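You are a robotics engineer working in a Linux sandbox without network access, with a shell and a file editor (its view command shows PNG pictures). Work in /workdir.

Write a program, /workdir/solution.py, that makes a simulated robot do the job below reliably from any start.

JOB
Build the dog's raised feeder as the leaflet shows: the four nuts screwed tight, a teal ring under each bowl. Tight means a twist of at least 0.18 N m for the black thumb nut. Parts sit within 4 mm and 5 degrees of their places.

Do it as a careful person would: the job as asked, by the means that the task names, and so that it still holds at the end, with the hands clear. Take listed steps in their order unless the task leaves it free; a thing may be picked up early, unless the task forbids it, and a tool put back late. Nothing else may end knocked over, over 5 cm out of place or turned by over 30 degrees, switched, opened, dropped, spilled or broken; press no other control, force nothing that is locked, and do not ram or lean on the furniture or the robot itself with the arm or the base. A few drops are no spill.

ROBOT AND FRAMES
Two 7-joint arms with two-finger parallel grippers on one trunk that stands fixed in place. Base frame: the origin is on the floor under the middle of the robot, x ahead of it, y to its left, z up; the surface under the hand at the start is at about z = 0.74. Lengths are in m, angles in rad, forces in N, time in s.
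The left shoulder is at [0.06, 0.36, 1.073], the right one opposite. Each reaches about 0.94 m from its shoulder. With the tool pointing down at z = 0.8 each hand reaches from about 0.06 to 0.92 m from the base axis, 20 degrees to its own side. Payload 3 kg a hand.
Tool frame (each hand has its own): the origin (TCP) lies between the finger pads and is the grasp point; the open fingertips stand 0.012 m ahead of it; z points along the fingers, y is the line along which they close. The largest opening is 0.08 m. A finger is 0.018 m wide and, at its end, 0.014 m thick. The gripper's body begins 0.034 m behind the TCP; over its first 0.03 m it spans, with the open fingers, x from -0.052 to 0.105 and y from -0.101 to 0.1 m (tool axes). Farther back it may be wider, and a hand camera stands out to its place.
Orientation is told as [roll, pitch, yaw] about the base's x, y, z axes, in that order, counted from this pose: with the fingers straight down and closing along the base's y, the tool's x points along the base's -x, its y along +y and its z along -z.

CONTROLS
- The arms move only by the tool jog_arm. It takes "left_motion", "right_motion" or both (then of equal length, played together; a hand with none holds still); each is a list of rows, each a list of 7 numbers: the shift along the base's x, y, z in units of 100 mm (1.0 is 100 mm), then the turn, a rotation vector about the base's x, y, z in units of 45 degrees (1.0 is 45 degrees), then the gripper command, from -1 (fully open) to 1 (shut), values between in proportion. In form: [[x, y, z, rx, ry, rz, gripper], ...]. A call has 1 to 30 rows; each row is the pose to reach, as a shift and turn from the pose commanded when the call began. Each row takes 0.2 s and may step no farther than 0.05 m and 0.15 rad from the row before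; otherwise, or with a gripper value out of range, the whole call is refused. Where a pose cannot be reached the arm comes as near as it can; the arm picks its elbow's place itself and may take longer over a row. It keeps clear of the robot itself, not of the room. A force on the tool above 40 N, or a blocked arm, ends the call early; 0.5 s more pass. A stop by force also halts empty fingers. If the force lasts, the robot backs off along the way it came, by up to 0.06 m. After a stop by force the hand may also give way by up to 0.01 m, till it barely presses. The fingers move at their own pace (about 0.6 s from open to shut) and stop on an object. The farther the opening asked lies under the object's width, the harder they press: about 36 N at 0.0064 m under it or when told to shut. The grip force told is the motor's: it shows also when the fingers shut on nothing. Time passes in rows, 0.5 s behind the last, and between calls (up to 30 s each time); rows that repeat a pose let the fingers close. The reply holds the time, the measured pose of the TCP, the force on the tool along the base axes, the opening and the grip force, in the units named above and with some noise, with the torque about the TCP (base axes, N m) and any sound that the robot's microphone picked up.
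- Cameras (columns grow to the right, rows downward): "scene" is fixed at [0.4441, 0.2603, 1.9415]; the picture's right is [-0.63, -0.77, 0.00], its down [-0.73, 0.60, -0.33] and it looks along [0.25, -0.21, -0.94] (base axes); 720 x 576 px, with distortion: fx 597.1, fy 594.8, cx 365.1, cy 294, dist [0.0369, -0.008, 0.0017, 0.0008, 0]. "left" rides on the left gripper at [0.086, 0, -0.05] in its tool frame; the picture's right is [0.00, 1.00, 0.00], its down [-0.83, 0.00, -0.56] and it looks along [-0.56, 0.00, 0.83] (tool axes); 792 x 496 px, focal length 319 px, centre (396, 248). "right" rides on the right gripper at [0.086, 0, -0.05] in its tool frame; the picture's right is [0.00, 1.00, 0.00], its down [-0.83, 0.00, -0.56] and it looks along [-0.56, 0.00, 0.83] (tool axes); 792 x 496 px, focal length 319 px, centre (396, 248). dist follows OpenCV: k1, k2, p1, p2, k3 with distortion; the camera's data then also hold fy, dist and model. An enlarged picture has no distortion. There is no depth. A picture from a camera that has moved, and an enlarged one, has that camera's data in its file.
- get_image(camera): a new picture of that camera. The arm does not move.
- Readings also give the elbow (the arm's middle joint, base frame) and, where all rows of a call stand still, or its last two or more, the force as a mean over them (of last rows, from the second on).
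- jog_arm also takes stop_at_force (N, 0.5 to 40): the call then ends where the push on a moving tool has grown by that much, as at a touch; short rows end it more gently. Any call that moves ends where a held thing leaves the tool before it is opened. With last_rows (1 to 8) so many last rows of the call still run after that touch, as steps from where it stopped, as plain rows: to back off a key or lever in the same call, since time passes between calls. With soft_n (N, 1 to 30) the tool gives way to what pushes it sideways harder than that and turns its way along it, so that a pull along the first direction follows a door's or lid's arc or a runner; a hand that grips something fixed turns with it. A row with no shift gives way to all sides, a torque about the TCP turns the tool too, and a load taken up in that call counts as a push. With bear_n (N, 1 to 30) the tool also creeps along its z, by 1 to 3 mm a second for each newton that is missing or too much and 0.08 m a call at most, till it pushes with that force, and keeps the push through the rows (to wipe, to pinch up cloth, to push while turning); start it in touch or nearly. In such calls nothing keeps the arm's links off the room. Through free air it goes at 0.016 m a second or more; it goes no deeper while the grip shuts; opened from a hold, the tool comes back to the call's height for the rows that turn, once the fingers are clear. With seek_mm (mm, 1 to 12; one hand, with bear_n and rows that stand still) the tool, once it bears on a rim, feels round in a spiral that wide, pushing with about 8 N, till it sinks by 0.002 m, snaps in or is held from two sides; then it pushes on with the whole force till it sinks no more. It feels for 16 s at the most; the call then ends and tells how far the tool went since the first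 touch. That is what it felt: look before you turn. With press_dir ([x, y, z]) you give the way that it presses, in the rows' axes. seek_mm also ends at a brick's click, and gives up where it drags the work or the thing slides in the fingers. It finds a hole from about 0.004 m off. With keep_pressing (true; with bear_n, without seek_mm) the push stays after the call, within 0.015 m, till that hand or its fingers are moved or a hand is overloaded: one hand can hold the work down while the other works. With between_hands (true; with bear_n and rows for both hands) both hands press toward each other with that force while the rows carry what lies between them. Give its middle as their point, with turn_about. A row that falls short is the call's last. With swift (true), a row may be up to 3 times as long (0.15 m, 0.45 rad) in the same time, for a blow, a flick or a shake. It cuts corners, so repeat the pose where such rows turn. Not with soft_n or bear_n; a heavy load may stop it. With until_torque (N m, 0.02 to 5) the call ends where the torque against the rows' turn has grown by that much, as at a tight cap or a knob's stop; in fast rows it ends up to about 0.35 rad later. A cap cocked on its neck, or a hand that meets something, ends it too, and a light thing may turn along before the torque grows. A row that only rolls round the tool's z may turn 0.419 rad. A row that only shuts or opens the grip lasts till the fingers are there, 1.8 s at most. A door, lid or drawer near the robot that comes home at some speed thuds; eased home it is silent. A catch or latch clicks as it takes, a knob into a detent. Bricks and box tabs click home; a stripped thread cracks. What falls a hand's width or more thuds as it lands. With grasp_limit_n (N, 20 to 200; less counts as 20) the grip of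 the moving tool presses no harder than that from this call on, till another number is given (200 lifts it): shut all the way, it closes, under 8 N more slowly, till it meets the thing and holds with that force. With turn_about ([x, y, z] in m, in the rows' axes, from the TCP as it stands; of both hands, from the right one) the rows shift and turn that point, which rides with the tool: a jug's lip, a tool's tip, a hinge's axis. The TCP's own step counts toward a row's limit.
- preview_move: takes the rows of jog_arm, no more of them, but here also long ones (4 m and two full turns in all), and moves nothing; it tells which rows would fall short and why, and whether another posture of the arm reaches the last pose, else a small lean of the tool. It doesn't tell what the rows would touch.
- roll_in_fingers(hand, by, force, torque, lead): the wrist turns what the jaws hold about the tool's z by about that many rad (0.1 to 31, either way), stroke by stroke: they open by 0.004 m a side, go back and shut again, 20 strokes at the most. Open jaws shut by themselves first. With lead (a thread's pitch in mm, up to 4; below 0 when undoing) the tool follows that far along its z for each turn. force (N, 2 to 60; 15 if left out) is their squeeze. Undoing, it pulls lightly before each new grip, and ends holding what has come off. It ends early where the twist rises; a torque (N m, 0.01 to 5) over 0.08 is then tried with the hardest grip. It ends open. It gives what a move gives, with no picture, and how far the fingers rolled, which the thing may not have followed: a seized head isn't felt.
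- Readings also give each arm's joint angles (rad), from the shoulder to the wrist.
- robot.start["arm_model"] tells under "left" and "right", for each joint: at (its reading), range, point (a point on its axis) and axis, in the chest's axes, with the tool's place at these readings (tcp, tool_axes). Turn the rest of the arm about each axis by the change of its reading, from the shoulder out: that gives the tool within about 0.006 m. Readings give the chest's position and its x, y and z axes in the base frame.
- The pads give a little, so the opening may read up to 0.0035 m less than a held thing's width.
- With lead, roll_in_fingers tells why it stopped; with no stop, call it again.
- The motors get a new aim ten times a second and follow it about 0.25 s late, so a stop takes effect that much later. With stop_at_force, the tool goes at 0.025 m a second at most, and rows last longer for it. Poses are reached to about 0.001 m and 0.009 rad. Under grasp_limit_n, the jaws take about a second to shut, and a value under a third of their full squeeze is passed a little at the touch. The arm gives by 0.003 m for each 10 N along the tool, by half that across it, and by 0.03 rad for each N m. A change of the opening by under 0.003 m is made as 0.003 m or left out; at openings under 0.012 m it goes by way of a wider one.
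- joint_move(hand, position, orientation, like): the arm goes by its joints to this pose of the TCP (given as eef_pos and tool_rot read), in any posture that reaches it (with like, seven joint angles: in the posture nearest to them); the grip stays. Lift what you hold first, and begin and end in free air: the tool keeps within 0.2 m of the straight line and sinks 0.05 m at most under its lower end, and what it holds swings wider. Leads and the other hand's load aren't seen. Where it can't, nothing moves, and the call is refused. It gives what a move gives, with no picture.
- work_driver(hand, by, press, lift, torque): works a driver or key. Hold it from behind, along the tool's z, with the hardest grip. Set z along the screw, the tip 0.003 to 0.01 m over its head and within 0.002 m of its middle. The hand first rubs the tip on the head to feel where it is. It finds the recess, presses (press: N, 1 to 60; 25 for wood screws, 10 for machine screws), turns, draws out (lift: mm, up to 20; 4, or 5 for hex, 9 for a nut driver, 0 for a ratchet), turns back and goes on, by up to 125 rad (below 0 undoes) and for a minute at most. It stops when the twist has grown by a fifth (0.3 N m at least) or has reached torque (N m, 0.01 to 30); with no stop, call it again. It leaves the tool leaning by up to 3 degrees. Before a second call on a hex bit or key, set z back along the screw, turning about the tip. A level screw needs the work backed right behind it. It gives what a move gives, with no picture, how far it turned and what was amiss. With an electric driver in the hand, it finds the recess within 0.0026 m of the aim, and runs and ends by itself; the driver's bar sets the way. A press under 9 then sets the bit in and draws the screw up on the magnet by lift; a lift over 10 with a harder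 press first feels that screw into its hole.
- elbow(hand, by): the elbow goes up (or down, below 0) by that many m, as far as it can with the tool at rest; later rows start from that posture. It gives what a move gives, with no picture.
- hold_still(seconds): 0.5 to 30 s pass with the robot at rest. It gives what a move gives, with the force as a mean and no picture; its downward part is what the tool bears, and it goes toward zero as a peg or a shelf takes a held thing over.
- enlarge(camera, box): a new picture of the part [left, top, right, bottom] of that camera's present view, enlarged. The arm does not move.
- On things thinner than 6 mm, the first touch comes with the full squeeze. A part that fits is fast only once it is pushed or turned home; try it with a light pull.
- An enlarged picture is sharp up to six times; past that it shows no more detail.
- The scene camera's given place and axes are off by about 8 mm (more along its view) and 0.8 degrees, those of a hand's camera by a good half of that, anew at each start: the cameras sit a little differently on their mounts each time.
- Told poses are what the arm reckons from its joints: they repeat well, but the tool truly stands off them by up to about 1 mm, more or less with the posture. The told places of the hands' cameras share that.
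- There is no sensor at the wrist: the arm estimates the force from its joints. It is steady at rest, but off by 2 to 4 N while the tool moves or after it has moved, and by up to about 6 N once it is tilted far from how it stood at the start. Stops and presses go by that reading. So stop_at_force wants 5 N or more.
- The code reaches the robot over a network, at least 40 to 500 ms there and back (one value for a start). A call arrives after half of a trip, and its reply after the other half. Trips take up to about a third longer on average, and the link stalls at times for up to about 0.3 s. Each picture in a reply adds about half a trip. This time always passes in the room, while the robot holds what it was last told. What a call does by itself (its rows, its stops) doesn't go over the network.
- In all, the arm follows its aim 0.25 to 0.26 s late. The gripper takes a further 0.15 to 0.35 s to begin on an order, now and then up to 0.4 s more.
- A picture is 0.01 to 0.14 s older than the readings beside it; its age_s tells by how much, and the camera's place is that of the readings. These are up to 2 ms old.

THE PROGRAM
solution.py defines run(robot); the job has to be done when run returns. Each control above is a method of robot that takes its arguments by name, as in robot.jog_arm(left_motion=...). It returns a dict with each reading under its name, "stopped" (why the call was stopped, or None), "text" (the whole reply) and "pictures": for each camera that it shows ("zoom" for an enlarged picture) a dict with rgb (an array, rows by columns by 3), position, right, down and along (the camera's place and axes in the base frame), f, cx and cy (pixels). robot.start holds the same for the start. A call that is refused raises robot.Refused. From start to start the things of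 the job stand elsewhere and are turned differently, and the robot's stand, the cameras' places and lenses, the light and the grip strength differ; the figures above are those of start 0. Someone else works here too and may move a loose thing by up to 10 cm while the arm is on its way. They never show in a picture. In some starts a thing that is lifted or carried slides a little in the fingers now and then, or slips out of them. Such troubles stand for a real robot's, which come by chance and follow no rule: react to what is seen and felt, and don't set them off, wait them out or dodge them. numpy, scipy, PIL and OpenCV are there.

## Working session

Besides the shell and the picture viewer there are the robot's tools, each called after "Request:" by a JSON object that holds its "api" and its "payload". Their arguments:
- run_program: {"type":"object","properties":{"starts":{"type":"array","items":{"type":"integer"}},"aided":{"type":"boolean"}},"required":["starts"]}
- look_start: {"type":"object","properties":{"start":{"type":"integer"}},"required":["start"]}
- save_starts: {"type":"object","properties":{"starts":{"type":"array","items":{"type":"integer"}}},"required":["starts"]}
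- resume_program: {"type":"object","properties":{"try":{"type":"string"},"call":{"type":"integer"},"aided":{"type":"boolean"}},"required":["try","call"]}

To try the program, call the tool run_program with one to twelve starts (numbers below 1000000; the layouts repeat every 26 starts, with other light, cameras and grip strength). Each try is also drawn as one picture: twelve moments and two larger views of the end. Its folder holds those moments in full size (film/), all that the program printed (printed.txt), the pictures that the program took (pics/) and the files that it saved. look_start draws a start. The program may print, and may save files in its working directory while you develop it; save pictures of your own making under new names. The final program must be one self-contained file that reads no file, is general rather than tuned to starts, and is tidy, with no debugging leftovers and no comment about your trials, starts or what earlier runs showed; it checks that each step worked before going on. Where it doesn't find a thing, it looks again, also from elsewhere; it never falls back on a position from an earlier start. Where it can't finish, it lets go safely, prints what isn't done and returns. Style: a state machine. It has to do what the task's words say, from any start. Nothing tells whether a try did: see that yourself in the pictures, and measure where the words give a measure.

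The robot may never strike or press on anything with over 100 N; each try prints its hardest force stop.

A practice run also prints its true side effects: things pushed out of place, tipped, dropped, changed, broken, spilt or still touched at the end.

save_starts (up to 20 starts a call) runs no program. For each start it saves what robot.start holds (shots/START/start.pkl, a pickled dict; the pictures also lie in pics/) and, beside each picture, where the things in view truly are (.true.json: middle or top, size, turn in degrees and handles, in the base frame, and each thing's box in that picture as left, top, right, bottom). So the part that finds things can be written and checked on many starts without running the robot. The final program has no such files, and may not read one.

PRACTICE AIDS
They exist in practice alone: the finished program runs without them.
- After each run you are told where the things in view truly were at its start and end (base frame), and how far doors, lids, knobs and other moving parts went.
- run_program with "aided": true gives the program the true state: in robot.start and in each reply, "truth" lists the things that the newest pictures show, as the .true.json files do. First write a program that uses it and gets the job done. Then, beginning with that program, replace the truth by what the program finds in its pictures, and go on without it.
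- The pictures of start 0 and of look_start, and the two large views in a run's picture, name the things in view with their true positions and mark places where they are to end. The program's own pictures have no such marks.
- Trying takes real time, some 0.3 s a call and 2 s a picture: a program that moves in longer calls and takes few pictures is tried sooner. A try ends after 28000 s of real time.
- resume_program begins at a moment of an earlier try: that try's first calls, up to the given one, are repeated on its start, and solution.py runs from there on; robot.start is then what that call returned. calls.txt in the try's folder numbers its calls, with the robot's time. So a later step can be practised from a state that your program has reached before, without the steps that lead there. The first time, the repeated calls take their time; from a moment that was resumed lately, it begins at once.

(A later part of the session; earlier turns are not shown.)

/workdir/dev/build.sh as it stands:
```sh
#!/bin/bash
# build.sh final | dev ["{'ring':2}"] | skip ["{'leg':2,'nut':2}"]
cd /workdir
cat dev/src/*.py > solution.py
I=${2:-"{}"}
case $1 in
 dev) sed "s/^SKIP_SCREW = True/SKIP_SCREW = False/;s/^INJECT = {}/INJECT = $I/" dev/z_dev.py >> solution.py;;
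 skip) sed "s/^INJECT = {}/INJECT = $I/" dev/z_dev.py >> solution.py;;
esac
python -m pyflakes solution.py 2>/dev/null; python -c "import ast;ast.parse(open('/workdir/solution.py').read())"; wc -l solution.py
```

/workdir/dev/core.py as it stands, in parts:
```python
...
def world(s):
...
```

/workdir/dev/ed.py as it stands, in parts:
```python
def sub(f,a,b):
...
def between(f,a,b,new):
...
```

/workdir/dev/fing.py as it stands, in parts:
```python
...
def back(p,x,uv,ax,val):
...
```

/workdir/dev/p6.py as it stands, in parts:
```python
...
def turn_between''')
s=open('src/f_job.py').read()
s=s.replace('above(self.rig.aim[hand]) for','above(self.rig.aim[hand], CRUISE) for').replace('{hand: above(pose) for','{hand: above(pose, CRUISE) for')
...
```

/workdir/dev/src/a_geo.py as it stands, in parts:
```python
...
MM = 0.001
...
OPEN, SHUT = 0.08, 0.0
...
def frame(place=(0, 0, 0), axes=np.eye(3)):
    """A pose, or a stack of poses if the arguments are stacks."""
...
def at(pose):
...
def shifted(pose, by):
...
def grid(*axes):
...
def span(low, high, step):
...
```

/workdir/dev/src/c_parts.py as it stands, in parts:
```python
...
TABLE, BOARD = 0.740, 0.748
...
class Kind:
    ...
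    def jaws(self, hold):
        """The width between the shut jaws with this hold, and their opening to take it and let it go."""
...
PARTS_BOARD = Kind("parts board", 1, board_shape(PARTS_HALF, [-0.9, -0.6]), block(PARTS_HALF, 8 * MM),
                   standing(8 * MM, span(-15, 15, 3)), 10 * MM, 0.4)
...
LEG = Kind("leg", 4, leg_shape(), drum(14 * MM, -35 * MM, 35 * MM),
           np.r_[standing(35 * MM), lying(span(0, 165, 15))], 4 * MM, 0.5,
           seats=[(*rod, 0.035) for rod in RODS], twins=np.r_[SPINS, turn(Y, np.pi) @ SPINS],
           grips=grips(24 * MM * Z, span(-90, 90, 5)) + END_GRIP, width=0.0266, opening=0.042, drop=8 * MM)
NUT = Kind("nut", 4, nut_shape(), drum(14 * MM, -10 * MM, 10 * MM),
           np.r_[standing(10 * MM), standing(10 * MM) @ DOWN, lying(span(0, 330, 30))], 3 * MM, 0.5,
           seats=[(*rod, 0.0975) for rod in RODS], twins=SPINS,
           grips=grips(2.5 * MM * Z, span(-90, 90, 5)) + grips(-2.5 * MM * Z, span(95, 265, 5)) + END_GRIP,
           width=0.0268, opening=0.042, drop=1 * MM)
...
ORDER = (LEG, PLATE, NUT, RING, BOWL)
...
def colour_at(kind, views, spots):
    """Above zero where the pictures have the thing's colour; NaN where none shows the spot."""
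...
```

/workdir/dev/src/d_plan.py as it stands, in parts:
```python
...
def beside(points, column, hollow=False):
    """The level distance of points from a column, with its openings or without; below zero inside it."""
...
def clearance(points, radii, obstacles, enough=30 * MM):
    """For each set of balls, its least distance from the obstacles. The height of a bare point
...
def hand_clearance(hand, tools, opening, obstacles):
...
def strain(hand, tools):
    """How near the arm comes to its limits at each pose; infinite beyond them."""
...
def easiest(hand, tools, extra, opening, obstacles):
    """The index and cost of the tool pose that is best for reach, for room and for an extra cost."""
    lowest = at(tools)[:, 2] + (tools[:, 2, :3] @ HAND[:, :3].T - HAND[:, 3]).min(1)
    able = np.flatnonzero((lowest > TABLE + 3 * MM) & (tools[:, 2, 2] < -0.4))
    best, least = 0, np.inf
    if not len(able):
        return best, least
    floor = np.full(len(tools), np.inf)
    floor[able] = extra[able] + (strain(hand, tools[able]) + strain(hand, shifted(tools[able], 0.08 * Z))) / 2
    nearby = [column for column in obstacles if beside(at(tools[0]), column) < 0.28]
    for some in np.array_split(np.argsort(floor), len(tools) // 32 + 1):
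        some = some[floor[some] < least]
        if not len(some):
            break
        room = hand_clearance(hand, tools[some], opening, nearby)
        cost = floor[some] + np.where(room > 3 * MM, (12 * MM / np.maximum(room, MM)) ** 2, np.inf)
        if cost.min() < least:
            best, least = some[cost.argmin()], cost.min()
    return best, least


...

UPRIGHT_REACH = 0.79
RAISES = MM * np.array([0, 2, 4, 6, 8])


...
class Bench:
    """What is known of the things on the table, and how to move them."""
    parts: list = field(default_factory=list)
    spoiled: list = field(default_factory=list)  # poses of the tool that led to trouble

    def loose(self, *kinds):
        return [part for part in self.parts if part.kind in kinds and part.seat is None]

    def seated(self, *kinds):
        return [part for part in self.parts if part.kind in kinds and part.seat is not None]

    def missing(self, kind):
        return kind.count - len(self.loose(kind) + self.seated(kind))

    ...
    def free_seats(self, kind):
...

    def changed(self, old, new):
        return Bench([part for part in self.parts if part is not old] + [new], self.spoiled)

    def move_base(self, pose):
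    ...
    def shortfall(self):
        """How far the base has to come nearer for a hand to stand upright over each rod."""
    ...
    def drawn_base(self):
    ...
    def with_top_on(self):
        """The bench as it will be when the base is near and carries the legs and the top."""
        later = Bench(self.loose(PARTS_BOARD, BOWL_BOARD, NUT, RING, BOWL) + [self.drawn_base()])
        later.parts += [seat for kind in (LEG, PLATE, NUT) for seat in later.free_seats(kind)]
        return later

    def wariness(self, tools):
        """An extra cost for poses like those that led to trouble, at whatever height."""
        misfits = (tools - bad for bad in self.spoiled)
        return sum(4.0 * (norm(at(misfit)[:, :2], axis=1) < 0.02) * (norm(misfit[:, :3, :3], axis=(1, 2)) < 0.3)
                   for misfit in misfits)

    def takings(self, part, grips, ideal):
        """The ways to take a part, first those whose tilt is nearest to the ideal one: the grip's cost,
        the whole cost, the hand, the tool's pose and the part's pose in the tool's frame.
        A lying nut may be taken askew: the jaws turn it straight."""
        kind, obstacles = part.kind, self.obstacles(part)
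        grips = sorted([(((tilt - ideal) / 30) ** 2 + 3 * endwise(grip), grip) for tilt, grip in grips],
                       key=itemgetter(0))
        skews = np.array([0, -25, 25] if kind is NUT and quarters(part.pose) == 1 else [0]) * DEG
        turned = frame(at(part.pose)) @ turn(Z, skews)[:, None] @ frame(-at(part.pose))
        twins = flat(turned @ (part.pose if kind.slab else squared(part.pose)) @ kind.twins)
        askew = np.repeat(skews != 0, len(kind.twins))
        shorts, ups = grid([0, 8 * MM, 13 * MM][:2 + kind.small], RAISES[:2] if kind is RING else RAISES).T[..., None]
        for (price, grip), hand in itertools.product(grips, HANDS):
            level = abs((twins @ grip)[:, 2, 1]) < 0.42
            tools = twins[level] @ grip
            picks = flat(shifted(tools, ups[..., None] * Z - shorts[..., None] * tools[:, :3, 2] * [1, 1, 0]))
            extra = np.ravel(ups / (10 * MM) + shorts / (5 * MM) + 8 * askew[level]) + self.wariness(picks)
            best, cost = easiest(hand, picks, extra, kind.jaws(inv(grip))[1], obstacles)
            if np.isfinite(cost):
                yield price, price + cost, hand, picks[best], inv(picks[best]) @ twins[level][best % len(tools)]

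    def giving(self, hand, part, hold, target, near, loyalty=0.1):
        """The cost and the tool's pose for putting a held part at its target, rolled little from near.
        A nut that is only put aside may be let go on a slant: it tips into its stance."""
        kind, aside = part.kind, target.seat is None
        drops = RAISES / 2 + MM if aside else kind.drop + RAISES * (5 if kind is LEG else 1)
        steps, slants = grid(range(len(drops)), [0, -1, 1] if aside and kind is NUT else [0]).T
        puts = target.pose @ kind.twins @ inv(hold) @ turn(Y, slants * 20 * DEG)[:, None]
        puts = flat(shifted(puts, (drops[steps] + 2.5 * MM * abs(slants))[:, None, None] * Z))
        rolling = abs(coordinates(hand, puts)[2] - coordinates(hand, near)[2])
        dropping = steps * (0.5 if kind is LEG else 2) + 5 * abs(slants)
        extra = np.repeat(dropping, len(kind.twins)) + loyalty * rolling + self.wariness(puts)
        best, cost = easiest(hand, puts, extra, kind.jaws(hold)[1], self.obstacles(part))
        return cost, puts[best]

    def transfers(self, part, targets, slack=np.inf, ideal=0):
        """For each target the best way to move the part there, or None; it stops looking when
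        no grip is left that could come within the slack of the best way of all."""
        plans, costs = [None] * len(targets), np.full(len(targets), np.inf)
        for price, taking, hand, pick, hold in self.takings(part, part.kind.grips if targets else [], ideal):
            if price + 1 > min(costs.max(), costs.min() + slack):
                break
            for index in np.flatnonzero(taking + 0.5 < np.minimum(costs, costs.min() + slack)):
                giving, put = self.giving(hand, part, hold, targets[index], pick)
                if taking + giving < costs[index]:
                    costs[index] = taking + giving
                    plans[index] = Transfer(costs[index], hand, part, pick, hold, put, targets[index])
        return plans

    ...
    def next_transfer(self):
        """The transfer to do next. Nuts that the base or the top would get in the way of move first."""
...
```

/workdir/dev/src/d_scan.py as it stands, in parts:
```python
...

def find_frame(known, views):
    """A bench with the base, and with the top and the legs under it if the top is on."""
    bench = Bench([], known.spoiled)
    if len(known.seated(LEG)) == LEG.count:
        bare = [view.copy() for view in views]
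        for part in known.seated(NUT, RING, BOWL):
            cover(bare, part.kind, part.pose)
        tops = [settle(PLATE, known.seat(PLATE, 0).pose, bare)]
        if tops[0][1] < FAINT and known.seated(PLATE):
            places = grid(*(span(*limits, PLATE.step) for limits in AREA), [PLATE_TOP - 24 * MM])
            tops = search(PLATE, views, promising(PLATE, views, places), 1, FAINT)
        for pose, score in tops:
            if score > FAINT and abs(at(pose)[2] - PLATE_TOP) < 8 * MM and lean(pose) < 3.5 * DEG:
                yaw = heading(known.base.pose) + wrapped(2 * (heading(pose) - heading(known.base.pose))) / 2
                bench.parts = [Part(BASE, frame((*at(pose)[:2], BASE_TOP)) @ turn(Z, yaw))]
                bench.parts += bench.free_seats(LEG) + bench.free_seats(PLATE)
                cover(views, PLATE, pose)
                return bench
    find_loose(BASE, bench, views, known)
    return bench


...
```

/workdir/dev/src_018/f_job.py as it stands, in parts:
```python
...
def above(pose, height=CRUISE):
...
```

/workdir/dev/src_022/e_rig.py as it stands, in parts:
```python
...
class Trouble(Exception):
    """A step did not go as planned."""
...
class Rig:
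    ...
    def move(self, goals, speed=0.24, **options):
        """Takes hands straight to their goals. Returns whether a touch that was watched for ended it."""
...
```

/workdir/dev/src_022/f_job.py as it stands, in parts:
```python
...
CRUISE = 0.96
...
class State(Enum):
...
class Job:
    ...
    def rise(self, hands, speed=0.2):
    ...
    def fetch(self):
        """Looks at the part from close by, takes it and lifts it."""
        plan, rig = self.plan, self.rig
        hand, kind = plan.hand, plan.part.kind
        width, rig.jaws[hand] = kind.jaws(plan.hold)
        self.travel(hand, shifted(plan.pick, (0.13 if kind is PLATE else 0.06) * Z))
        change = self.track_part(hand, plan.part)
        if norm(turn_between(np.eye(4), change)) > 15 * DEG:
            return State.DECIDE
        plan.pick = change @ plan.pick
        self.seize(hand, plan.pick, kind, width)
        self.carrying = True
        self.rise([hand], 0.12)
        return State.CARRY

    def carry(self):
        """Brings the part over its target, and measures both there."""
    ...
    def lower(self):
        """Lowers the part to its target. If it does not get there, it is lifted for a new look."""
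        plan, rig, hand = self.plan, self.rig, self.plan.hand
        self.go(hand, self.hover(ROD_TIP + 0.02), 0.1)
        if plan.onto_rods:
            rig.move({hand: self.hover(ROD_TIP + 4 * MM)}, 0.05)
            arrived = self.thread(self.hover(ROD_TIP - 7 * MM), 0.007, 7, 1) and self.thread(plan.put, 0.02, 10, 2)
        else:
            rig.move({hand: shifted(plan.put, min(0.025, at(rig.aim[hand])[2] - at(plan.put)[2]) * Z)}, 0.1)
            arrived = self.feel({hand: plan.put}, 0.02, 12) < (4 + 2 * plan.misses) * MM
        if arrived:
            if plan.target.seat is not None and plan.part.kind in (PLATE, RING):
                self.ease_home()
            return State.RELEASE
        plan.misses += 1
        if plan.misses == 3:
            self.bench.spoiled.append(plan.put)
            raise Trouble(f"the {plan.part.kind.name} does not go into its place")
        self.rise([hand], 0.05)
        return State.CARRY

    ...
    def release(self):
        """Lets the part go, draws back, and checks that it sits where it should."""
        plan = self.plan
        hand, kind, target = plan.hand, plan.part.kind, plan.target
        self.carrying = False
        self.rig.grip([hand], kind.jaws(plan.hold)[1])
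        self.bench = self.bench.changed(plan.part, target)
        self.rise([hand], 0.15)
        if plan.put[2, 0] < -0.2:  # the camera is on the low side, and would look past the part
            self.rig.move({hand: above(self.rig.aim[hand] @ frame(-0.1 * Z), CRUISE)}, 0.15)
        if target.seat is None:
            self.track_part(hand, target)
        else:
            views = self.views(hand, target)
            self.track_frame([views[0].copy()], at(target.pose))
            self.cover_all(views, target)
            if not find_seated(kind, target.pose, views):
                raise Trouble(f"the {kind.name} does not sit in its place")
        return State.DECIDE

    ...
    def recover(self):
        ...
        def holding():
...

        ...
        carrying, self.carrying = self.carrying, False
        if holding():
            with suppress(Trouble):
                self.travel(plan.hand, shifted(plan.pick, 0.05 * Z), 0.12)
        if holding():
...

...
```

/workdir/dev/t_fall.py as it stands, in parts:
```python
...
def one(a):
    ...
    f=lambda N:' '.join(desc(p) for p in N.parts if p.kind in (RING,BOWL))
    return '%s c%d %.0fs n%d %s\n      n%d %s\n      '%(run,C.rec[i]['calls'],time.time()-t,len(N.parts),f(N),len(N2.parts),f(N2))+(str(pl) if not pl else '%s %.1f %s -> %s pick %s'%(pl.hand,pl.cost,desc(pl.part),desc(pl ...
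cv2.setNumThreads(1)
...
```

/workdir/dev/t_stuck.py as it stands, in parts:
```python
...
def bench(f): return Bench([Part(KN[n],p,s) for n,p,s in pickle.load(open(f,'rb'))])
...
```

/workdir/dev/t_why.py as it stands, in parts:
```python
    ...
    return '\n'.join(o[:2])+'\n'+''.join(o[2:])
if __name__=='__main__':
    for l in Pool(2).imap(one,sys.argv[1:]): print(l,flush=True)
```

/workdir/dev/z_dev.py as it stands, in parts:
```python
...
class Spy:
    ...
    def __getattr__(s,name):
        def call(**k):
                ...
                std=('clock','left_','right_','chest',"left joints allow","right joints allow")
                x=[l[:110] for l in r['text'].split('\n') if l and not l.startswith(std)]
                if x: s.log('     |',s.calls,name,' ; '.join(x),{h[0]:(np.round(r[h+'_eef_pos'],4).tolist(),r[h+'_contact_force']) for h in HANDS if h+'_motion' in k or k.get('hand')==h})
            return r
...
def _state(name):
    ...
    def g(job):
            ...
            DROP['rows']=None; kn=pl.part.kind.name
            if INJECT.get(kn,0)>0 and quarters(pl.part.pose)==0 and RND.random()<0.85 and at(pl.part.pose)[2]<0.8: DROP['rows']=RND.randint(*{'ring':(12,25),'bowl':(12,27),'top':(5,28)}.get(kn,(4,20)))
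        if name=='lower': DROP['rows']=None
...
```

```bash
cd /workdir/dev; export OMP_NUM_THREADS=1 OPENBLAS_NUM_THREADS=1; cp -r src src_027; cat ed.py; cat > e10.py <<'E'
from ed import *
P='src/d_plan.py'; S='src/d_scan.py'; J='src/f_job.py'
sub(P,"beside(at(tools[0]), column) < 0.28]","beside(at(tools[0]), column) < 0.35]")
sub(P,"""UPRIGHT_REACH = 0.79
""","""UPRIGHT_REACH = 0.79
MIDDLE = 0.74  # between the table's near edge and the end of the reach
""")
sub(P,"""  # poses of the tool that led to trouble
""","""  # poses of the tool that led to trouble
    walls: list = field(default_factory=list)    # as columns
""")
sub(P,"""    def changed(self, old, new):
        return Bench([part for part in self.parts if part is not old] + [new], self.spoiled)
""","""    def surroundings(self, part):
        \"\"\"What the hand that moves this part has to keep clear of.\"\"\"
        return [*self.obstacles(part), *self.walls]

    def changed(self, old, new):
        return replace(self, parts=[part for part in self.parts if part is not old] + [new])
""")
sub(P,"""+ [self.drawn_base()])
        later.parts""","""+ [self.drawn_base()], [], self.walls)
        later.parts""")
between(P,"    def wariness(","    def takings(","""    def wariness(self, tools):
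        \"\"\"An extra cost for poses like those that led to trouble, at whatever height; three times bars them.\"\"\"
        misfits = (tools - bad for bad in self.spoiled)
        times = sum((norm(at(misfit)[:, :2], axis=1) < 0.02) & (norm(misfit[:, :3, :3], axis=(1, 2)) < 0.3)
                    for misfit in misfits)
        return np.where(times < 3, 4.0 * times, np.inf)

""")
sub(P,"kind, obstacles = part.kind, self.obstacles(part)\n        grips","kind, obstacles = part.kind, self.surroundings(part)\n        grips")
sub(P,"kind.jaws(hold)[1], self.obstacles(part))","kind.jaws(hold)[1], self.surroundings(part))")
sub(P,"    def transfers(self,","""    def retreat(self, plan, height):
        \"\"\"The tool's pose to lift a part to. A leg or nut could roll away if it fell, so it goes up
        on a slant toward the middle of the table, as far as there is room.\"\"\"
        kind, straight, obstacles = plan.part.kind, above(plan.pick, height), self.surroundings(plan.part)
        inward = np.clip(MIDDLE - at(straight)[0], -0.15, 0.15)
        core = np.outer(span(-1, 1, 0.5), Z) * (kind.body[1, 2] - 7 * MM)
        for share, aside in grid([1, 0.7, 0.4], [0, -0.4, 0.4, -0.8, 0.8]) if kind.small else ():
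            goal = shifted(straight, inward * share * (X + aside * Y))
            way = shifted(plan.pick, np.outer(span(0.1, 1, 0.03), at(goal) - at(plan.pick)))
            room = np.r_[hand_clearance(plan.hand, way, kind.jaws(plan.hold)[0], obstacles),
                         clearance(carry(way @ plan.hold, core), np.full(len(core), 16 * MM), obstacles)]
            if room.min() > 5 * MM and np.isfinite(strain(plan.hand, way)).all():
                return goal
        return straight

    def transfers(self,""")
sub(S,"def find_frame(known, views):","""def find_walls(views):
    \"\"\"The wall on the left, where the table's brown gives way to grey, as a column with a margin.\"\"\"
    xs, ys = span(0.56, 0.9, 0.02), span(0.56, 0.88, 4 * MM)
    grey = np.nan_to_num(colour_at(PARTS_BOARD, views, grid(xs, ys, [TABLE]))).reshape(len(xs), -1).mean(0)
    rises = np.correlate(grey, np.repeat([-1, 1], 8)) / 8
    return [(MIDDLE, ys[rises.argmax() + 7] + 0.1, 0, 1, 0.12, 0, *Kind.hollow, 2)] if rises.max() > 0.35 else []


def find_frame(known, views):""")
sub(S,"Bench([], known.spoiled)","Bench([], known.spoiled, find_walls(views) or known.walls)")
sub(J,"        self.rise([hand], 0.12)\n        return State.CARRY","        rig.move({hand: self.bench.retreat(plan, CRUISE)}, 0.12)\n        return State.CARRY")
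sub(J,"            self.bench.spoiled.append(plan.put)\n            raise Trouble(f\"the {plan.part.kind.name} does not go","            raise Trouble(f\"the {plan.part.kind.name} does not go")
sub(J,"""        if holding():
            with suppress""","""        if holding():
            self.bench.spoiled.append(plan.put)
            with suppress""")
sub(J,"""        if plan.put[2, 0] < -0.2:  # the camera is on the low side, and would look past the part
            self.rig.move({hand: above(self.rig.aim[hand] @ frame(-0.1 * Z), CRUISE)}, 0.15)
""","""        back = above(self.rig.aim[hand] @ frame(-0.1 * Z), CRUISE)
        looks_past = plan.put[2, 0] < -0.2  # the camera is on the low side of the hand
        if looks_past and hand_clearance(hand, back[None], OPEN, self.bench.walls).min() > 0:
            self.rig.move({hand: back}, 0.15)
""")
E
python e10.py; cat > t_ret.py <<'E'
from core import *
import time, sys
from multiprocessing import Pool
def one(s):
    W=world(s); B=Bench(W,[],[(MIDDLE,at(W[0].pose)[1]+0.7,0,1,0.12,0,0,-1,2)]); out=[]; t0=time.time()
    for step in range(30):
        if not any(B.free_seats(k) for k in ORDER): break
        p=B.next_transfer()
        if p is None:
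            if B.shortfall():
                out.append('DRAW%s'%('!!' if any(map(B.in_the_way,B.loose(LEG,NUT))) else '')); B.move_base(B.drawn_base().pose); continue
            out.append('STUCK'); break
        g=B.retreat(p,.96); x=at(p.pick)[0]; k=p.part.kind
        if k is LEG or k is NUT and (abs(x-.74)>.15 or p.target.seat is None) or p.cost>4.5: out.append('%s%s:%.0f(%.0f>%.0f)'%(k.name[0],'P' if p.target.seat is None else '',p.cost,100*x,100*at(g)[0]))
        B=B.changed(p.part,p.target)
    return '%d %.0fs '%(s,time.time()-t0)+' '.join(out)
if __name__=='__main__':
    for l in Pool(2).imap(one,[int(a) for a in sys.argv[1:]] or range(26)): print(l,flush=True)
E
./build.sh final; timeout 570 python t_ret.py
```

```text
def sub(f,a,b):
    f='/workdir/dev/src/'+f if not f.startswith('z_') else '/workdir/dev/'+f
    s=open(f).read(); assert s.count(a)==1,(f,a,s.count(a)); open(f,'w').write(s.replace(a,b))
def between(f,a,b,new):
    f='/workdir/dev/src/'+f
    s=open(f).read(); i=s.index(a); j=s.index(b,i) if b else len(s); open(f,'w').write(s[:i]+new+s[j:])
1744 solution.pyTraceback (most recent call last):
  File "/workdir/dev/e10.py", line 3, in <module>
    sub(P,"beside(at(tools[0]), column) < 0.28]","beside(at(tools[0]), column) < 0.35]")
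    ~~~^^^^^^^^^^^^^^^^^^^^^^^^^^^^^^^^^^^^^^^^^^^^^^^^^^^^^^^^^^^^^^^^^^^^^^^^^^^^^^^^^
  File "/workdir/dev/ed.py", line 3, in sub
    s=open(f).read(); assert s.count(a)==1,(f,a,s.count(a)); open(f,'w').write(s.replace(a,b))
      ~~~~^^^
FileNotFoundError: [Errno 2] No such file or directory: '/workdir/dev/src/src/d_plan.py'
multiprocessing.pool.RemoteTraceback: 
"""
Traceback (most recent call last):
  File "/workdir/dev/t_ret.py", line 5, in one
    W=world(s); B=Bench(W,[],[(MIDDLE,at(W[0].pose)[1]+0.7,0,1,0.12,0,0,-1,2)]); out=[]; t0=time.time()
                               ^^^^^^
NameError: name 'MIDDLE' is not defined
"""

The above exception was the direct cause of the following exception:

Traceback (most recent call last):
  File "/workdir/dev/t_ret.py", line 18, in <module>
    for l in Pool(2).imap(one,[int(a) for a in sys.argv[1:]] or range(26)): print(l,flush=True)
             ~~~~~~~~~~~~^^^^^^^^^^^^^^^^^^^^^^^^^^^^^^^^^^^^^^^^^^^^^^^^^
NameError: name 'MIDDLE' is not defined
```

```bash
cd /workdir/dev; export OMP_NUM_THREADS=1 OPENBLAS_NUM_THREADS=1; sed -i "s#'src/\([a-z_]*\.py\)'#'\1'#g" e10.py; python e10.py && ./build.sh final && timeout 570 python t_ret.py
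```

```text
1776 solution.py
0 16s nP:2(62>74) l:2(71>74) l:3(55>61) nP:3(63>67) l:3(90>75) DRAW l:4(91>76) n:2(57>63) b:5(82>82) b:5(79>79)
1 15s nP:2(61>70) l:2(81>74) nP:3(62>70) l:3(86>74) l:2(74>74) DRAW l:3(90>75) n:2(56>62) b:5(81>81) b:5(82>82)
2 16s l:2(59>74) l:2(60>70) l:2(62>74) l:3(90>75) DRAW b:5(84>84) b:5(82>82)
3 21s l:2(77>74) nP:2(58>68) l:2(72>74) l:3(90>75) nP:4(63>71) DRAW l:4(94>79) nP:11(93>78) n:4(57>57) b:5(79>79) b:5(82>82)
4 19s nP:2(62>70) l:2(65>74) nP:2(64>74) nP:2(63>74) l:2(81>74) l:3(88>74) DRAW l:4(93>78) n:2(58>64) n:2(56>62) b:5(83>83) b:5(77>77)
5 23s l:2(77>74) l:2(58>73) nP:2(63>71) l:3(90>75) nP:3(60>74) nP:3(57>57) DRAW l:8(95>80) n:2(55>70) b:5(81>81) b:5(79>79)
6 16s nP:2(63>74) l:2(63>74) l:2(61>74) l:2(59>74) l:3(90>75) DRAW nP:10(92>82) n:2(58>69) n:3(89>74) n:5(60>60) b:5(80>80) b:5(85>85)
7 25s l:2(62>74) nP:2(64>74) l:2(81>74) l:2(55>70) l:3(90>75) nP:7(63>74) DRAW n:2(55>66) n:3(59>59) b:5(79>79) b:5(79>79)
8 19s nP:2(63>74) nP:2(61>74) l:2(81>74) l:3(86>74) l:2(70>74) DRAW l:3(90>75) nP:9(92>82) n:3(91>76) n:3(59>59) b:5(80>80) b:5(84>84)
9 15s nP:2(62>74) l:2(77>74) l:3(86>74) l:3(63>74) l:3(90>75) DRAW n:2(58>73) n:2(57>63) n:3(57>63) b:5(77>77) b:5(85>85)
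10 14s nP:2(63>74) l:2(86>74) l:3(62>74) l:3(90>75) l:4(94>79) DRAW n:3(59>65) b:5(80>80) b:5(80>80)
11 15s nP:2(62>74) nP:2(62>70) l:2(80>74) l:3(86>74) l:3(90>75) DRAW l:9(94>79) n:3(59>65) n:6(55>65) b:5(82>82) b:5(79>79)
12 27s nP:2(61>74) nP:2(59>74) l:2(59>74) l:2(72>74) nP:2(59>74) l:2(62>74) l:3(88>74) DRAW nP:16(93>78) b:5(78>78) b:7(77>77)
13 12s l:2(81>74) l:2(71>74) l:3(63>74) l:3(90>75) DRAW n:2(56>62) n:2(56>66) b:5(81>81) b:5(77>77)
14 11s nP:2(66>72) l:2(82>74) l:2(86>74) l:3(63>74) DRAW l:5(95>80) b:5(85>85) b:5(82>82)
15 9s l:2(58>73) l:2(62>74) l:3(90>75) l:4(93>78) DRAW n:2(56>66) b:5(82>82) b:5(77>77)
16 25s nP:2(64>74) l:2(61>74) nP:2(63>74) l:2(77>74) nP:2(56>66) l:3(90>75) DRAW l:5(94>79) n:4(57>57) b:5(80>80) b:5(82>82)
17 17s nP:2(63>74) l:2(57>72) l:2(63>74) l:3(90>75) DRAW l:8(95>80) n:3(57>57) b:5(83>83) b:5(77>77)
18 17s nP:2(62>74) nP:2(63>74) l:2(75>74) l:2(82>74) l:3(91>76) DRAW l:5(95>80) n:3(58>58) b:5(81>81) b:5(77>77)
19 10s l:2(60>74) l:2(63>74) l:3(89>74) DRAW l:4(92>77) n:2(54>60) n:6(55>65) b:5(81>81) b:5(77>77)
20 14s nP:2(60>74) l:2(60>74) l:3(90>75) DRAW l:5(94>79) nP:7(92>77) l:12(52>58) b:5(78>78) b:7(84>84)
21 21s nP:2(61>74) l:2(77>74) l:2(70>74) nP:2(61>74) l:3(90>75) l:4(62>67) DRAW n:2(56>66) b:5(84>84) b:5(80>80)
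22 17s nP:2(61>74) l:2(74>74) l:2(81>74) nP:2(64>74) l:4(92>76) DRAW l:4(93>78) n:5(60>60) b:5(79>79) b:5(81>81)
23 12s l:2(55>70) l:2(82>74) nP:2(60>74) l:2(63>74) l:3(91>76) DRAW n:2(56>71) b:5(81>81) b:7(78>78)
24 15s nP:2(62>74) nP:2(61>70) l:2(77>74) l:2(84>74) l:3(91>76) DRAW l:6(94>94) n:2(56>62) b:5(80>80) b:5(80>80)
25 17s nP:2(62>70) nP:2(62>70) l:2(79>74) l:2(88>74) l:2(62>74) DRAW l:4(92>77) nP:4(92>77) n:2(58>74) b:5(82>82) b:5(77>77)
```

```bash
cd /workdir/dev; export OMP_NUM_THREADS=1 OPENBLAS_NUM_THREADS=1; python - <<'E'
from ed import *
sub('z_dev.py',"'top':(5,28)}.get(kn,(4,20))","'top':(6,15),'leg':(4,9)}.get(kn,(4,20))")
sub('z_dev.py',"and at(pl.part.pose)[2]<0.8:","and at(pl.part.pose)[2]<0.8 and (kn!='leg' or abs(at(pl.part.pose)[0]-.74)>.12):")
sub('z_dev.py',"""x=[l[:110] for l in r['text'].split('\\n') if l and not l.startswith(std)]""","""x=[l[:110] for l in r['text'].split('\\n') if l and not l.startswith(std+('stops so far','hardest press'))]""")
E
python fake.py 0 2>&1 | tail -1 & python fake.py 13 0.04 2>&1 | tail -1; wait; ./build.sh skip "{'leg':2,'top':1,'bowl':2}"
```

```text
0 calls 314 troubles 1 [] {'CAL': 1, 'SUR': 3, 'DEC': 25, 'FET': 15, 'CAR': 15, 'LOW': 15, 'REL': 15, 'DRA': 1, 'TIG': 7, 'REC': 1, 'FIN': 1}
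13 calls 504 troubles 15 [] {'CAL': 1, 'SUR': 16, 'DEC': 36, 'FET': 20, 'CAR': 20, 'LOW': 20, 'REL': 13, 'REC': 15, 'DRA': 1, 'TIG': 13, 'FIN': 1}
1862 solution.py
```

Request:
{"api": "run_program", "payload": {"starts": [180,171,153,160,174], "aided": true}}

```text
start 180: the program ran to its end; ended at 528 s after 271 calls; force stops 0; side effects: none; picture: runs/028_start180/film.png
truly, at the start (base frame, m): feeder base middle [0.765, 0.085, 0.8], turned -90.0 degrees; feeder top middle [0.774, 0.498, 0.767], turned -2.0 degrees; white leg middle [0.908, 0.36, 0.783], turned 178.0 degrees; white leg middle [0.843, 0.351, 0.783], turned -5.0 degrees; white leg middle [0.944, 0.225, 0.775], turned -131.0 degrees; white leg middle [0.772, 0.33, 0.783], turned 178.0 degrees; teal ring middle [0.667, -0.197, 0.755], turned 90.0 degrees; small steel bowl middle [0.85, -0.194, 0.772], turned -6.0 degrees; teal ring middle [0.605, -0.413, 0.753], turned -81.0 degrees; small steel bowl middle [0.812, -0.405, 0.772], turned 44.0 degrees; black thumb nut middle [0.618, 0.076, 0.75], turned 46.0 degrees; black thumb nut middle [0.563, 0.099, 0.75], turned 61.0 degrees; black thumb nut middle [0.614, 0.211, 0.75], turned -99.0 degrees; black thumb nut middle [0.626, 0.36, 0.758], turned -155.0 degrees; grey bowl board middle [0.745, -0.275, 0.744], turned -90.0 degrees; grey parts board middle [0.772, 0.45, 0.751], turned -2.0 degrees
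truly, at the end (base frame, m): 
fetch: the nut is not where it was
fetch: injected drop
fetch: injected drop
carry: injected drop
Not found: 1 top(s)
Not found: 1 nut(s)
Not done: 1 top(s) not in place
Not done: 4 nut(s) not in place
Not done: 2 ring(s) not in place
Not done: 2 bowl(s) not in place

start 171: the program ran to its end; ended at 707 s after 415 calls; force stops 0; side effects: none; picture: runs/028_start171/film.png
truly, at the start (base frame, m): feeder base middle [0.765, 0.085, 0.8], turned -90.0 degrees; feeder top middle [0.763, 0.483, 0.767], turned 0.0 degrees; white leg middle [0.903, 0.35, 0.783], turned 180.0 degrees; white leg middle [0.582, 0.17, 0.775], turned -37.0 degrees; white leg middle [0.932, 0.302, 0.783], turned -173.0 degrees; white leg middle [0.62, 0.115, 0.775], turned 21.0 degrees; teal ring middle [0.667, -0.197, 0.755], turned 90.0 degrees; small steel bowl middle [0.823, -0.197, 0.772], turned 90.0 degrees; teal ring middle [0.631, -0.371, 0.755], turned -7.0 degrees; small steel bowl middle [0.862, -0.416, 0.772], turned -61.0 degrees; black thumb nut middle [0.723, 0.35, 0.758], turned 180.0 degrees; black thumb nut middle [0.557, 0.325, 0.75], turned -145.0 degrees; black thumb nut middle [0.643, 0.35, 0.758], turned 180.0 degrees; black thumb nut middle [0.591, 0.238, 0.75], turned -153.0 degrees; grey bowl board middle [0.745, -0.275, 0.744], turned -90.0 degrees; grey parts board middle [0.763, 0.435, 0.751], turned 0.0 degrees
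truly, at the end (base frame, m): feeder base middle [0.725, 0.085, 0.8], turned -89.0 degrees; feeder top middle [0.726, 0.086, 0.836], turned 91.0 degrees; white leg middle [0.656, -0.076, 0.796], turned 151.0 degrees; white leg middle [0.797, -0.074, 0.796], turned 157.0 degrees; white leg middle [0.794, 0.246, 0.796], turned 163.0 degrees; white leg middle [0.653, 0.244, 0.796], turned 25.0 degrees; teal ring middle [0.725, 0.164, 0.837], turned 121.0 degrees; small steel bowl middle [0.726, 0.009, 0.822], turned 121.0 degrees; teal ring middle [0.727, 0.01, 0.837], turned 24.0 degrees; small steel bowl middle [0.725, 0.165, 0.823], turned -89.0 degrees; black thumb nut middle [0.657, -0.075, 0.858], turned 173.0 degrees; black thumb nut middle [0.793, 0.246, 0.858], turned -154.0 degrees; black thumb nut middle [0.653, 0.245, 0.858], turned 170.0 degrees; black thumb nut middle [0.797, -0.074, 0.858], turned -132.0 degrees
fetch: injected drop
fetch: injected drop
carry: injected drop
carry: injected drop
carry: injected drop

start 153: the program ran to its end; ended at 445 s after 223 calls; force stops 0; side effects: none; picture: runs/028_start153/film.png
truly, at the start (base frame, m): feeder base middle [0.765, 0.185, 0.8], turned -90.0 degrees; feeder top middle [0.775, 0.588, 0.767], turned -1.0 degrees; white leg middle [0.913, 0.453, 0.783], turned 179.0 degrees; white leg middle [0.552, 0.149, 0.775], turned -100.0 degrees; white leg middle [0.823, 0.454, 0.783], turned 179.0 degrees; white leg middle [0.628, 0.328, 0.775], turned -24.0 degrees; teal ring middle [0.656, -0.123, 0.755], turned 90.0 degrees; small steel bowl middle [0.834, -0.118, 0.772], turned 11.0 degrees; teal ring middle [0.656, -0.279, 0.755], turned 90.0 degrees; small steel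 bowl middle [0.844, -0.322, 0.772], turned 108.0 degrees; black thumb nut middle [0.733, 0.456, 0.758], turned 179.0 degrees; black thumb nut middle [0.556, 0.448, 0.75], turned -14.0 degrees; black thumb nut middle [0.598, 0.21, 0.75], turned -41.0 degrees; black thumb nut middle [0.636, 0.458, 0.758], turned 74.0 degrees; grey bowl board middle [0.734, -0.201, 0.744], turned -90.0 degrees
truly, at the end (base frame, m): 
fetch: injected drop
fetch: injected drop
release: the leg does not sit in its place
carry: injected drop
Not done: 1 top(s) not in place
Not done: 4 nut(s) not in place
Not done: 2 ring(s) not in place
Not done: 2 bowl(s) not in place

start 160: the program ran to its end; ended at 932 s after 512 calls; force stops 0; side effects: none; picture: runs/028_start160/film.png
truly, at the start (base frame, m): feeder base middle [0.765, 0.085, 0.8], turned -90.0 degrees; feeder top middle [0.746, 0.489, 0.767], turned -2.0 degrees; white leg middle [0.882, 0.352, 0.783], turned 178.0 degrees; white leg middle [0.809, 0.349, 0.783], turned -19.0 degrees; white leg middle [0.93, 0.24, 0.775], turned -92.0 degrees; white leg middle [0.651, 0.37, 0.783], turned -93.0 degrees; teal ring middle [0.667, -0.197, 0.755], turned 90.0 degrees; small steel bowl middle [0.823, -0.197, 0.772], turned 90.0 degrees; teal ring middle [0.667, -0.353, 0.755], turned 90.0 degrees; small steel bowl middle [0.87, -0.405, 0.772], turned -140.0 degrees; black thumb nut middle [0.629, 0.138, 0.75], turned -156.0 degrees; black thumb nut middle [0.635, -0.021, 0.75], turned -143.0 degrees; black thumb nut middle [0.621, 0.219, 0.75], turned 65.0 degrees; black thumb nut middle [0.56, 0.241, 0.75], turned 114.0 degrees; grey bowl board middle [0.745, -0.275, 0.744], turned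 -90.0 degrees; grey parts board middle [0.745, 0.441, 0.751], turned -2.0 degrees
truly, at the end (base frame, m): feeder base middle [0.728, 0.091, 0.8], turned -89.0 degrees; feeder top middle [0.728, 0.09, 0.836], turned 91.0 degrees; white leg middle [0.662, -0.071, 0.796], turned -48.0 degrees; white leg middle [0.802, -0.067, 0.796], turned 85.0 degrees; teal ring middle [0.727, 0.167, 0.836], turned 105.0 degrees; small steel bowl middle [0.727, 0.168, 0.822], turned 127.0 degrees; teal ring middle [0.729, 0.012, 0.836], turned 119.0 degrees; small steel bowl middle [0.727, 0.012, 0.822], turned -101.0 degrees; black thumb nut middle [0.794, 0.252, 0.858], turned -105.0 degrees; black thumb nut middle [0.654, 0.249, 0.858], turned 168.0 degrees; black thumb nut middle [0.662, -0.071, 0.858], turned 40.0 degrees; black thumb nut middle [0.802, -0.068, 0.858], turned 120.0 degrees; grey parts board middle [0.745, 0.441, 0.751], turned -2.0 degrees
fetch: injected drop
fetch: injected drop
carry: injected drop
fetch: the top is not where it was
carry: injected drop
carry: injected drop

start 174: the program ran to its end; ended at 971 s after 546 calls; force stops 0; side effects: none; picture: runs/028_start174/film.png
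truly, at the start (base frame, m): feeder base middle [0.765, 0.035, 0.8], turned -90.0 degrees; feeder top middle [0.766, 0.447, 0.767], turned 0.0 degrees; white leg middle [0.906, 0.314, 0.783], turned 180.0 degrees; white leg middle [0.948, 0.281, 0.783], turned -103.0 degrees; white leg middle [0.816, 0.314, 0.783], turned 180.0 degrees; white leg middle [0.751, 0.306, 0.783], turned 75.0 degrees; teal ring middle [0.667, -0.247, 0.755], turned 90.0 degrees; small steel bowl middle [0.823, -0.247, 0.772], turned 90.0 degrees; teal ring middle [0.667, -0.403, 0.755], turned 90.0 degrees; small steel bowl middle [0.83, -0.435, 0.772], turned -94.0 degrees; black thumb nut middle [0.595, 0.185, 0.75], turned 167.0 degrees; black thumb nut middle [0.624, 0.046, 0.75], turned -87.0 degrees; black thumb nut middle [0.632, 0.113, 0.75], turned -89.0 degrees; black thumb nut middle [0.579, 0.138, 0.75], turned -176.0 degrees; grey bowl board middle [0.745, -0.325, 0.744], turned -90.0 degrees; grey parts board middle [0.766, 0.399, 0.751], turned 0.0 degrees
truly, at the end (base frame, m): feeder base middle [0.74, 0.039, 0.8], turned -91.0 degrees; feeder top middle [0.739, 0.04, 0.836], turned 89.0 degrees; white leg middle [0.668, -0.119, 0.796], turned 147.0 degrees; white leg middle [0.807, -0.121, 0.796], turned -112.0 degrees; white leg middle [0.671, 0.201, 0.796], turned 169.0 degrees; teal ring middle [0.741, 0.118, 0.836], turned 132.0 degrees; small steel bowl middle [0.74, 0.116, 0.822], turned 131.0 degrees; teal ring middle [0.738, -0.038, 0.836], turned 115.0 degrees; small steel bowl middle [0.738, -0.038, 0.822], turned 124.0 degrees; black thumb nut middle [0.672, 0.2, 0.858], turned -124.0 degrees; black thumb nut middle [0.812, 0.198, 0.858], turned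 -65.0 degrees; black thumb nut middle [0.667, -0.12, 0.858], turned -129.0 degrees; black thumb nut middle [0.807, -0.122, 0.858], turned 170.0 degrees
fetch: injected drop
fetch: injected drop
fetch: the leg is not where it was
carry: injected drop
Not found: 2 nut(s)
fetch: the nut is not where it was
carry: injected drop
carry: injected drop
```

```bash
cd /workdir/runs; for s in 180 153; do echo == $s; grep -A400 "FETCH.* top " 028_start$s/log.txt | grep -v "seated leg\|^     |" | cut -c1-330 | head -24; done; echo; grep -B12 -A8 "TROUBLE release" 028_start153/log.txt | cut -c1-250; cd ../dev; python - <<'E'
import cv2,glob,numpy as np
ims=[cv2.imread(sorted(glob.glob(f'../runs/028_start{s}/film/*'))[-1])[:,60:580] for s in (180,153)]
cv2.imwrite('s1.png',cv2.resize(np.hstack(ims),None,fx=1.4,fy=1.4))
E
```

```text
== 180
FETCH t389 c224 left top [0.774 0.497 0.772] -> 0 [0.729 0.084 0.841] cost 1.3 tilt 0
   part top score 0.91 moved [-0.1  0.5  0. ] err [ 0.2 -0.3  0. ] tilt 0/0.0 dyaw -0.2
   DROPPED at [0.748 0.262 0.96 ]
TROUBLE carry injected drop t409 c233
RECOVER t409 c233
SURVEY t410 c234
   found 8 BA(728,84,761) l0(659,244,796) l1(799,244,796) l2(658,-76,796) l3(798,-76,796) TO(724,327,765,L5) b(851,-194,772) b(814,-405,772) r(606,-414,752,L5) r(668,-198,756) PA(772,450,748) BO(746,-276,748) n(564,98,750) n(583,34,750) n(616,377,758) 
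   odd: [] 
   true: [('whi', [798, -76, 923], 180), ('tea', [605, -413, 753], 5)]
   found 20 BA(729,84,761) l0(659,244,796) l1(799,244,796) l2(659,-76,796) l3(799,-76,796) b(850,-194,772) b(814,-405,772) r(606,-414,752,L5) r(668,-198,756) PA(772,450,748) BO(746,-276,748) n(563,98,750) n(583,34,750) n(615,378,758) 
   odd: [] 
   true: [('whi', [798, -76, 923], 180), ('tea', [605, -413, 753], 5)]
   found 24 BA(729,84,761) l0(659,244,796) l1(799,244,796) l2(659,-76,796) l3(799,-76,796) b(850,-194,772) b(814,-405,772) r(606,-414,752,L5) r(668,-198,756) PA(772,450,748) BO(746,-276,748) n(563,98,750) n(583,34,750) n(615,378,758) 
   odd: [] 
   true: [('whi', [798, -76, 923], 180), ('tea', [605, -413, 753], 5)]
FINISH t493 c270
END t528 c271 ['1 top(s) not in place', '4 nut(s) not in place', '2 ring(s) not in place', '2 bowl(s) not in place'] troubles 4 elbows {'left': [0.22, 0.5, 1.03], 'right': [-0.41, -0.27, 1.25]}
== 153
FETCH t386 c199 left top [0.774 0.589 0.772] -> 0 [0.706 0.181 0.841] cost 1.3 tilt 0
   part top score 0.87 moved [0.7 0.4 0. ] err [-0.5  0.9  0. ] tilt 0/0.0 dyaw 0.3
   DROPPED at [0.75  0.442 0.96 ]
TROUBLE carry injected drop t413 c209
RECOVER t413 c209
SURVEY t415 c210
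   found 8 BA(706,181,761) l0(640,343,796) l1(780,340,796) l2(633,23,796) l3(773,20,796) TO(754,505,775,L2) b(833,-116,772) b(844,-320,772) r(655,-122,756) r(656,-278,756) PA(773,541,748) BO(734,-200,748) n(555,448,750) n(817,439,760) n(714,470,758) n(648,472,758) 
   odd: [] 
   true: [('whi', [777, 27, 923], 180)]
FINISH t428 c222
END t444 c223 ['1 top(s) not in place', '4 nut(s) not in place', '2 ring(s) not in place', '2 bowl(s) not in place'] troubles 4 elbows {'left': [0.29, 0.51, 1.1], 'right': [-0.43, -0.14, 1.15]}

   frame 0.96 moved [-0.7 -1.1  0. ] -0.03 err [-0.5  1.   0. ] tilt 0/0.0 dyaw 0.1
   frame 0.91 moved [2.4 0.8 0. ] -0.11 err [-1.   0.8  0. ] tilt 0/0.0 dyaw 0.0
FETCH t311 c162 left leg [0.832 0.503 0.786] -> 3 [0.778 0.027 0.796] cost 6.2 tilt 41
   part leg score 0.84 moved [0.7 0.2 0. ] err [0.1 1.1 0.5] tilt 90/90.0
   hold leg 0.9 moved [ 0.7 -0.3 -0.8] rot [-0.1  0.2  0.1] err [-0.2  1.5  0.4] tilt 180/0.3 | planned err [0.3 0.5 0.4] tilt 180/0.1
   frame 0.9 moved [0. 0. 0.] 0.00 err [-1.   0.8  0. ] tilt 0/0.0 dyaw 0.0
   rod 0.97 0.94 moved [-0.3 -0.4  0. ]
     | 180 jog_arm stopped in row 7 (left hand): the force on the tool changed by as much as was asked; the commanded pose now li {'l': ([0.7779, 0.027, 0.8957], [0.0, -1.9, -4.2])}
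   feel short 58.1
     | 181 jog_arm the left tool went since the first touch: [-0.0051, -0.0085, -0.0012] {'l': ([0.7726, 0.0179, 0.8184], [9.2, -5.3, 0.8])}
   frame 0.97 moved [0. 0. 0.] 0.00 err [-1.3  0.3  0. ] tilt 0/0.0 dyaw 0.0
   seated leg False 0.9 0.82 [-5.8 -6.9  0.4] err [  -5.    -7.6 -127. ] tilt 180/0.2
TROUBLE release the leg does not sit in its place t370 c186
RECOVER t370 c186
SURVEY t372 c187
   seated leg True 0.91 0.92 [-0.4 -0.4  0.7] err [ 1.1 -4.   0.3] tilt 0/0.1
   seated leg True 0.87 0.93 [ 0.6 -0.8  0.9] err [ 0.1 -6.3  0.5] tilt 0/0.2
   seated leg True 0.9 0.92 [-0.6  0.5  1.7] err [-5.8 -3.   1.3] tilt 0/0.4
   seated leg True 0.86 0.89 [-0.9  0.4  1.5] err [  -5.1   -7.1 -125.9] tilt 180/0.4
   found 8 BA(706,181,761) l0(640,342,796) l1(779,339,796) l2(633,22,796) l3(773,20,796) TO(774,589,772) b(833,-116,772) b(845,-320,772) r(655,-122,756) r(656,-278,756) PA(773,541,748) BO(734,-200,748) n(635,458,758) n(555,448,750) n(732,456,758) n(8
   odd: [] 
```

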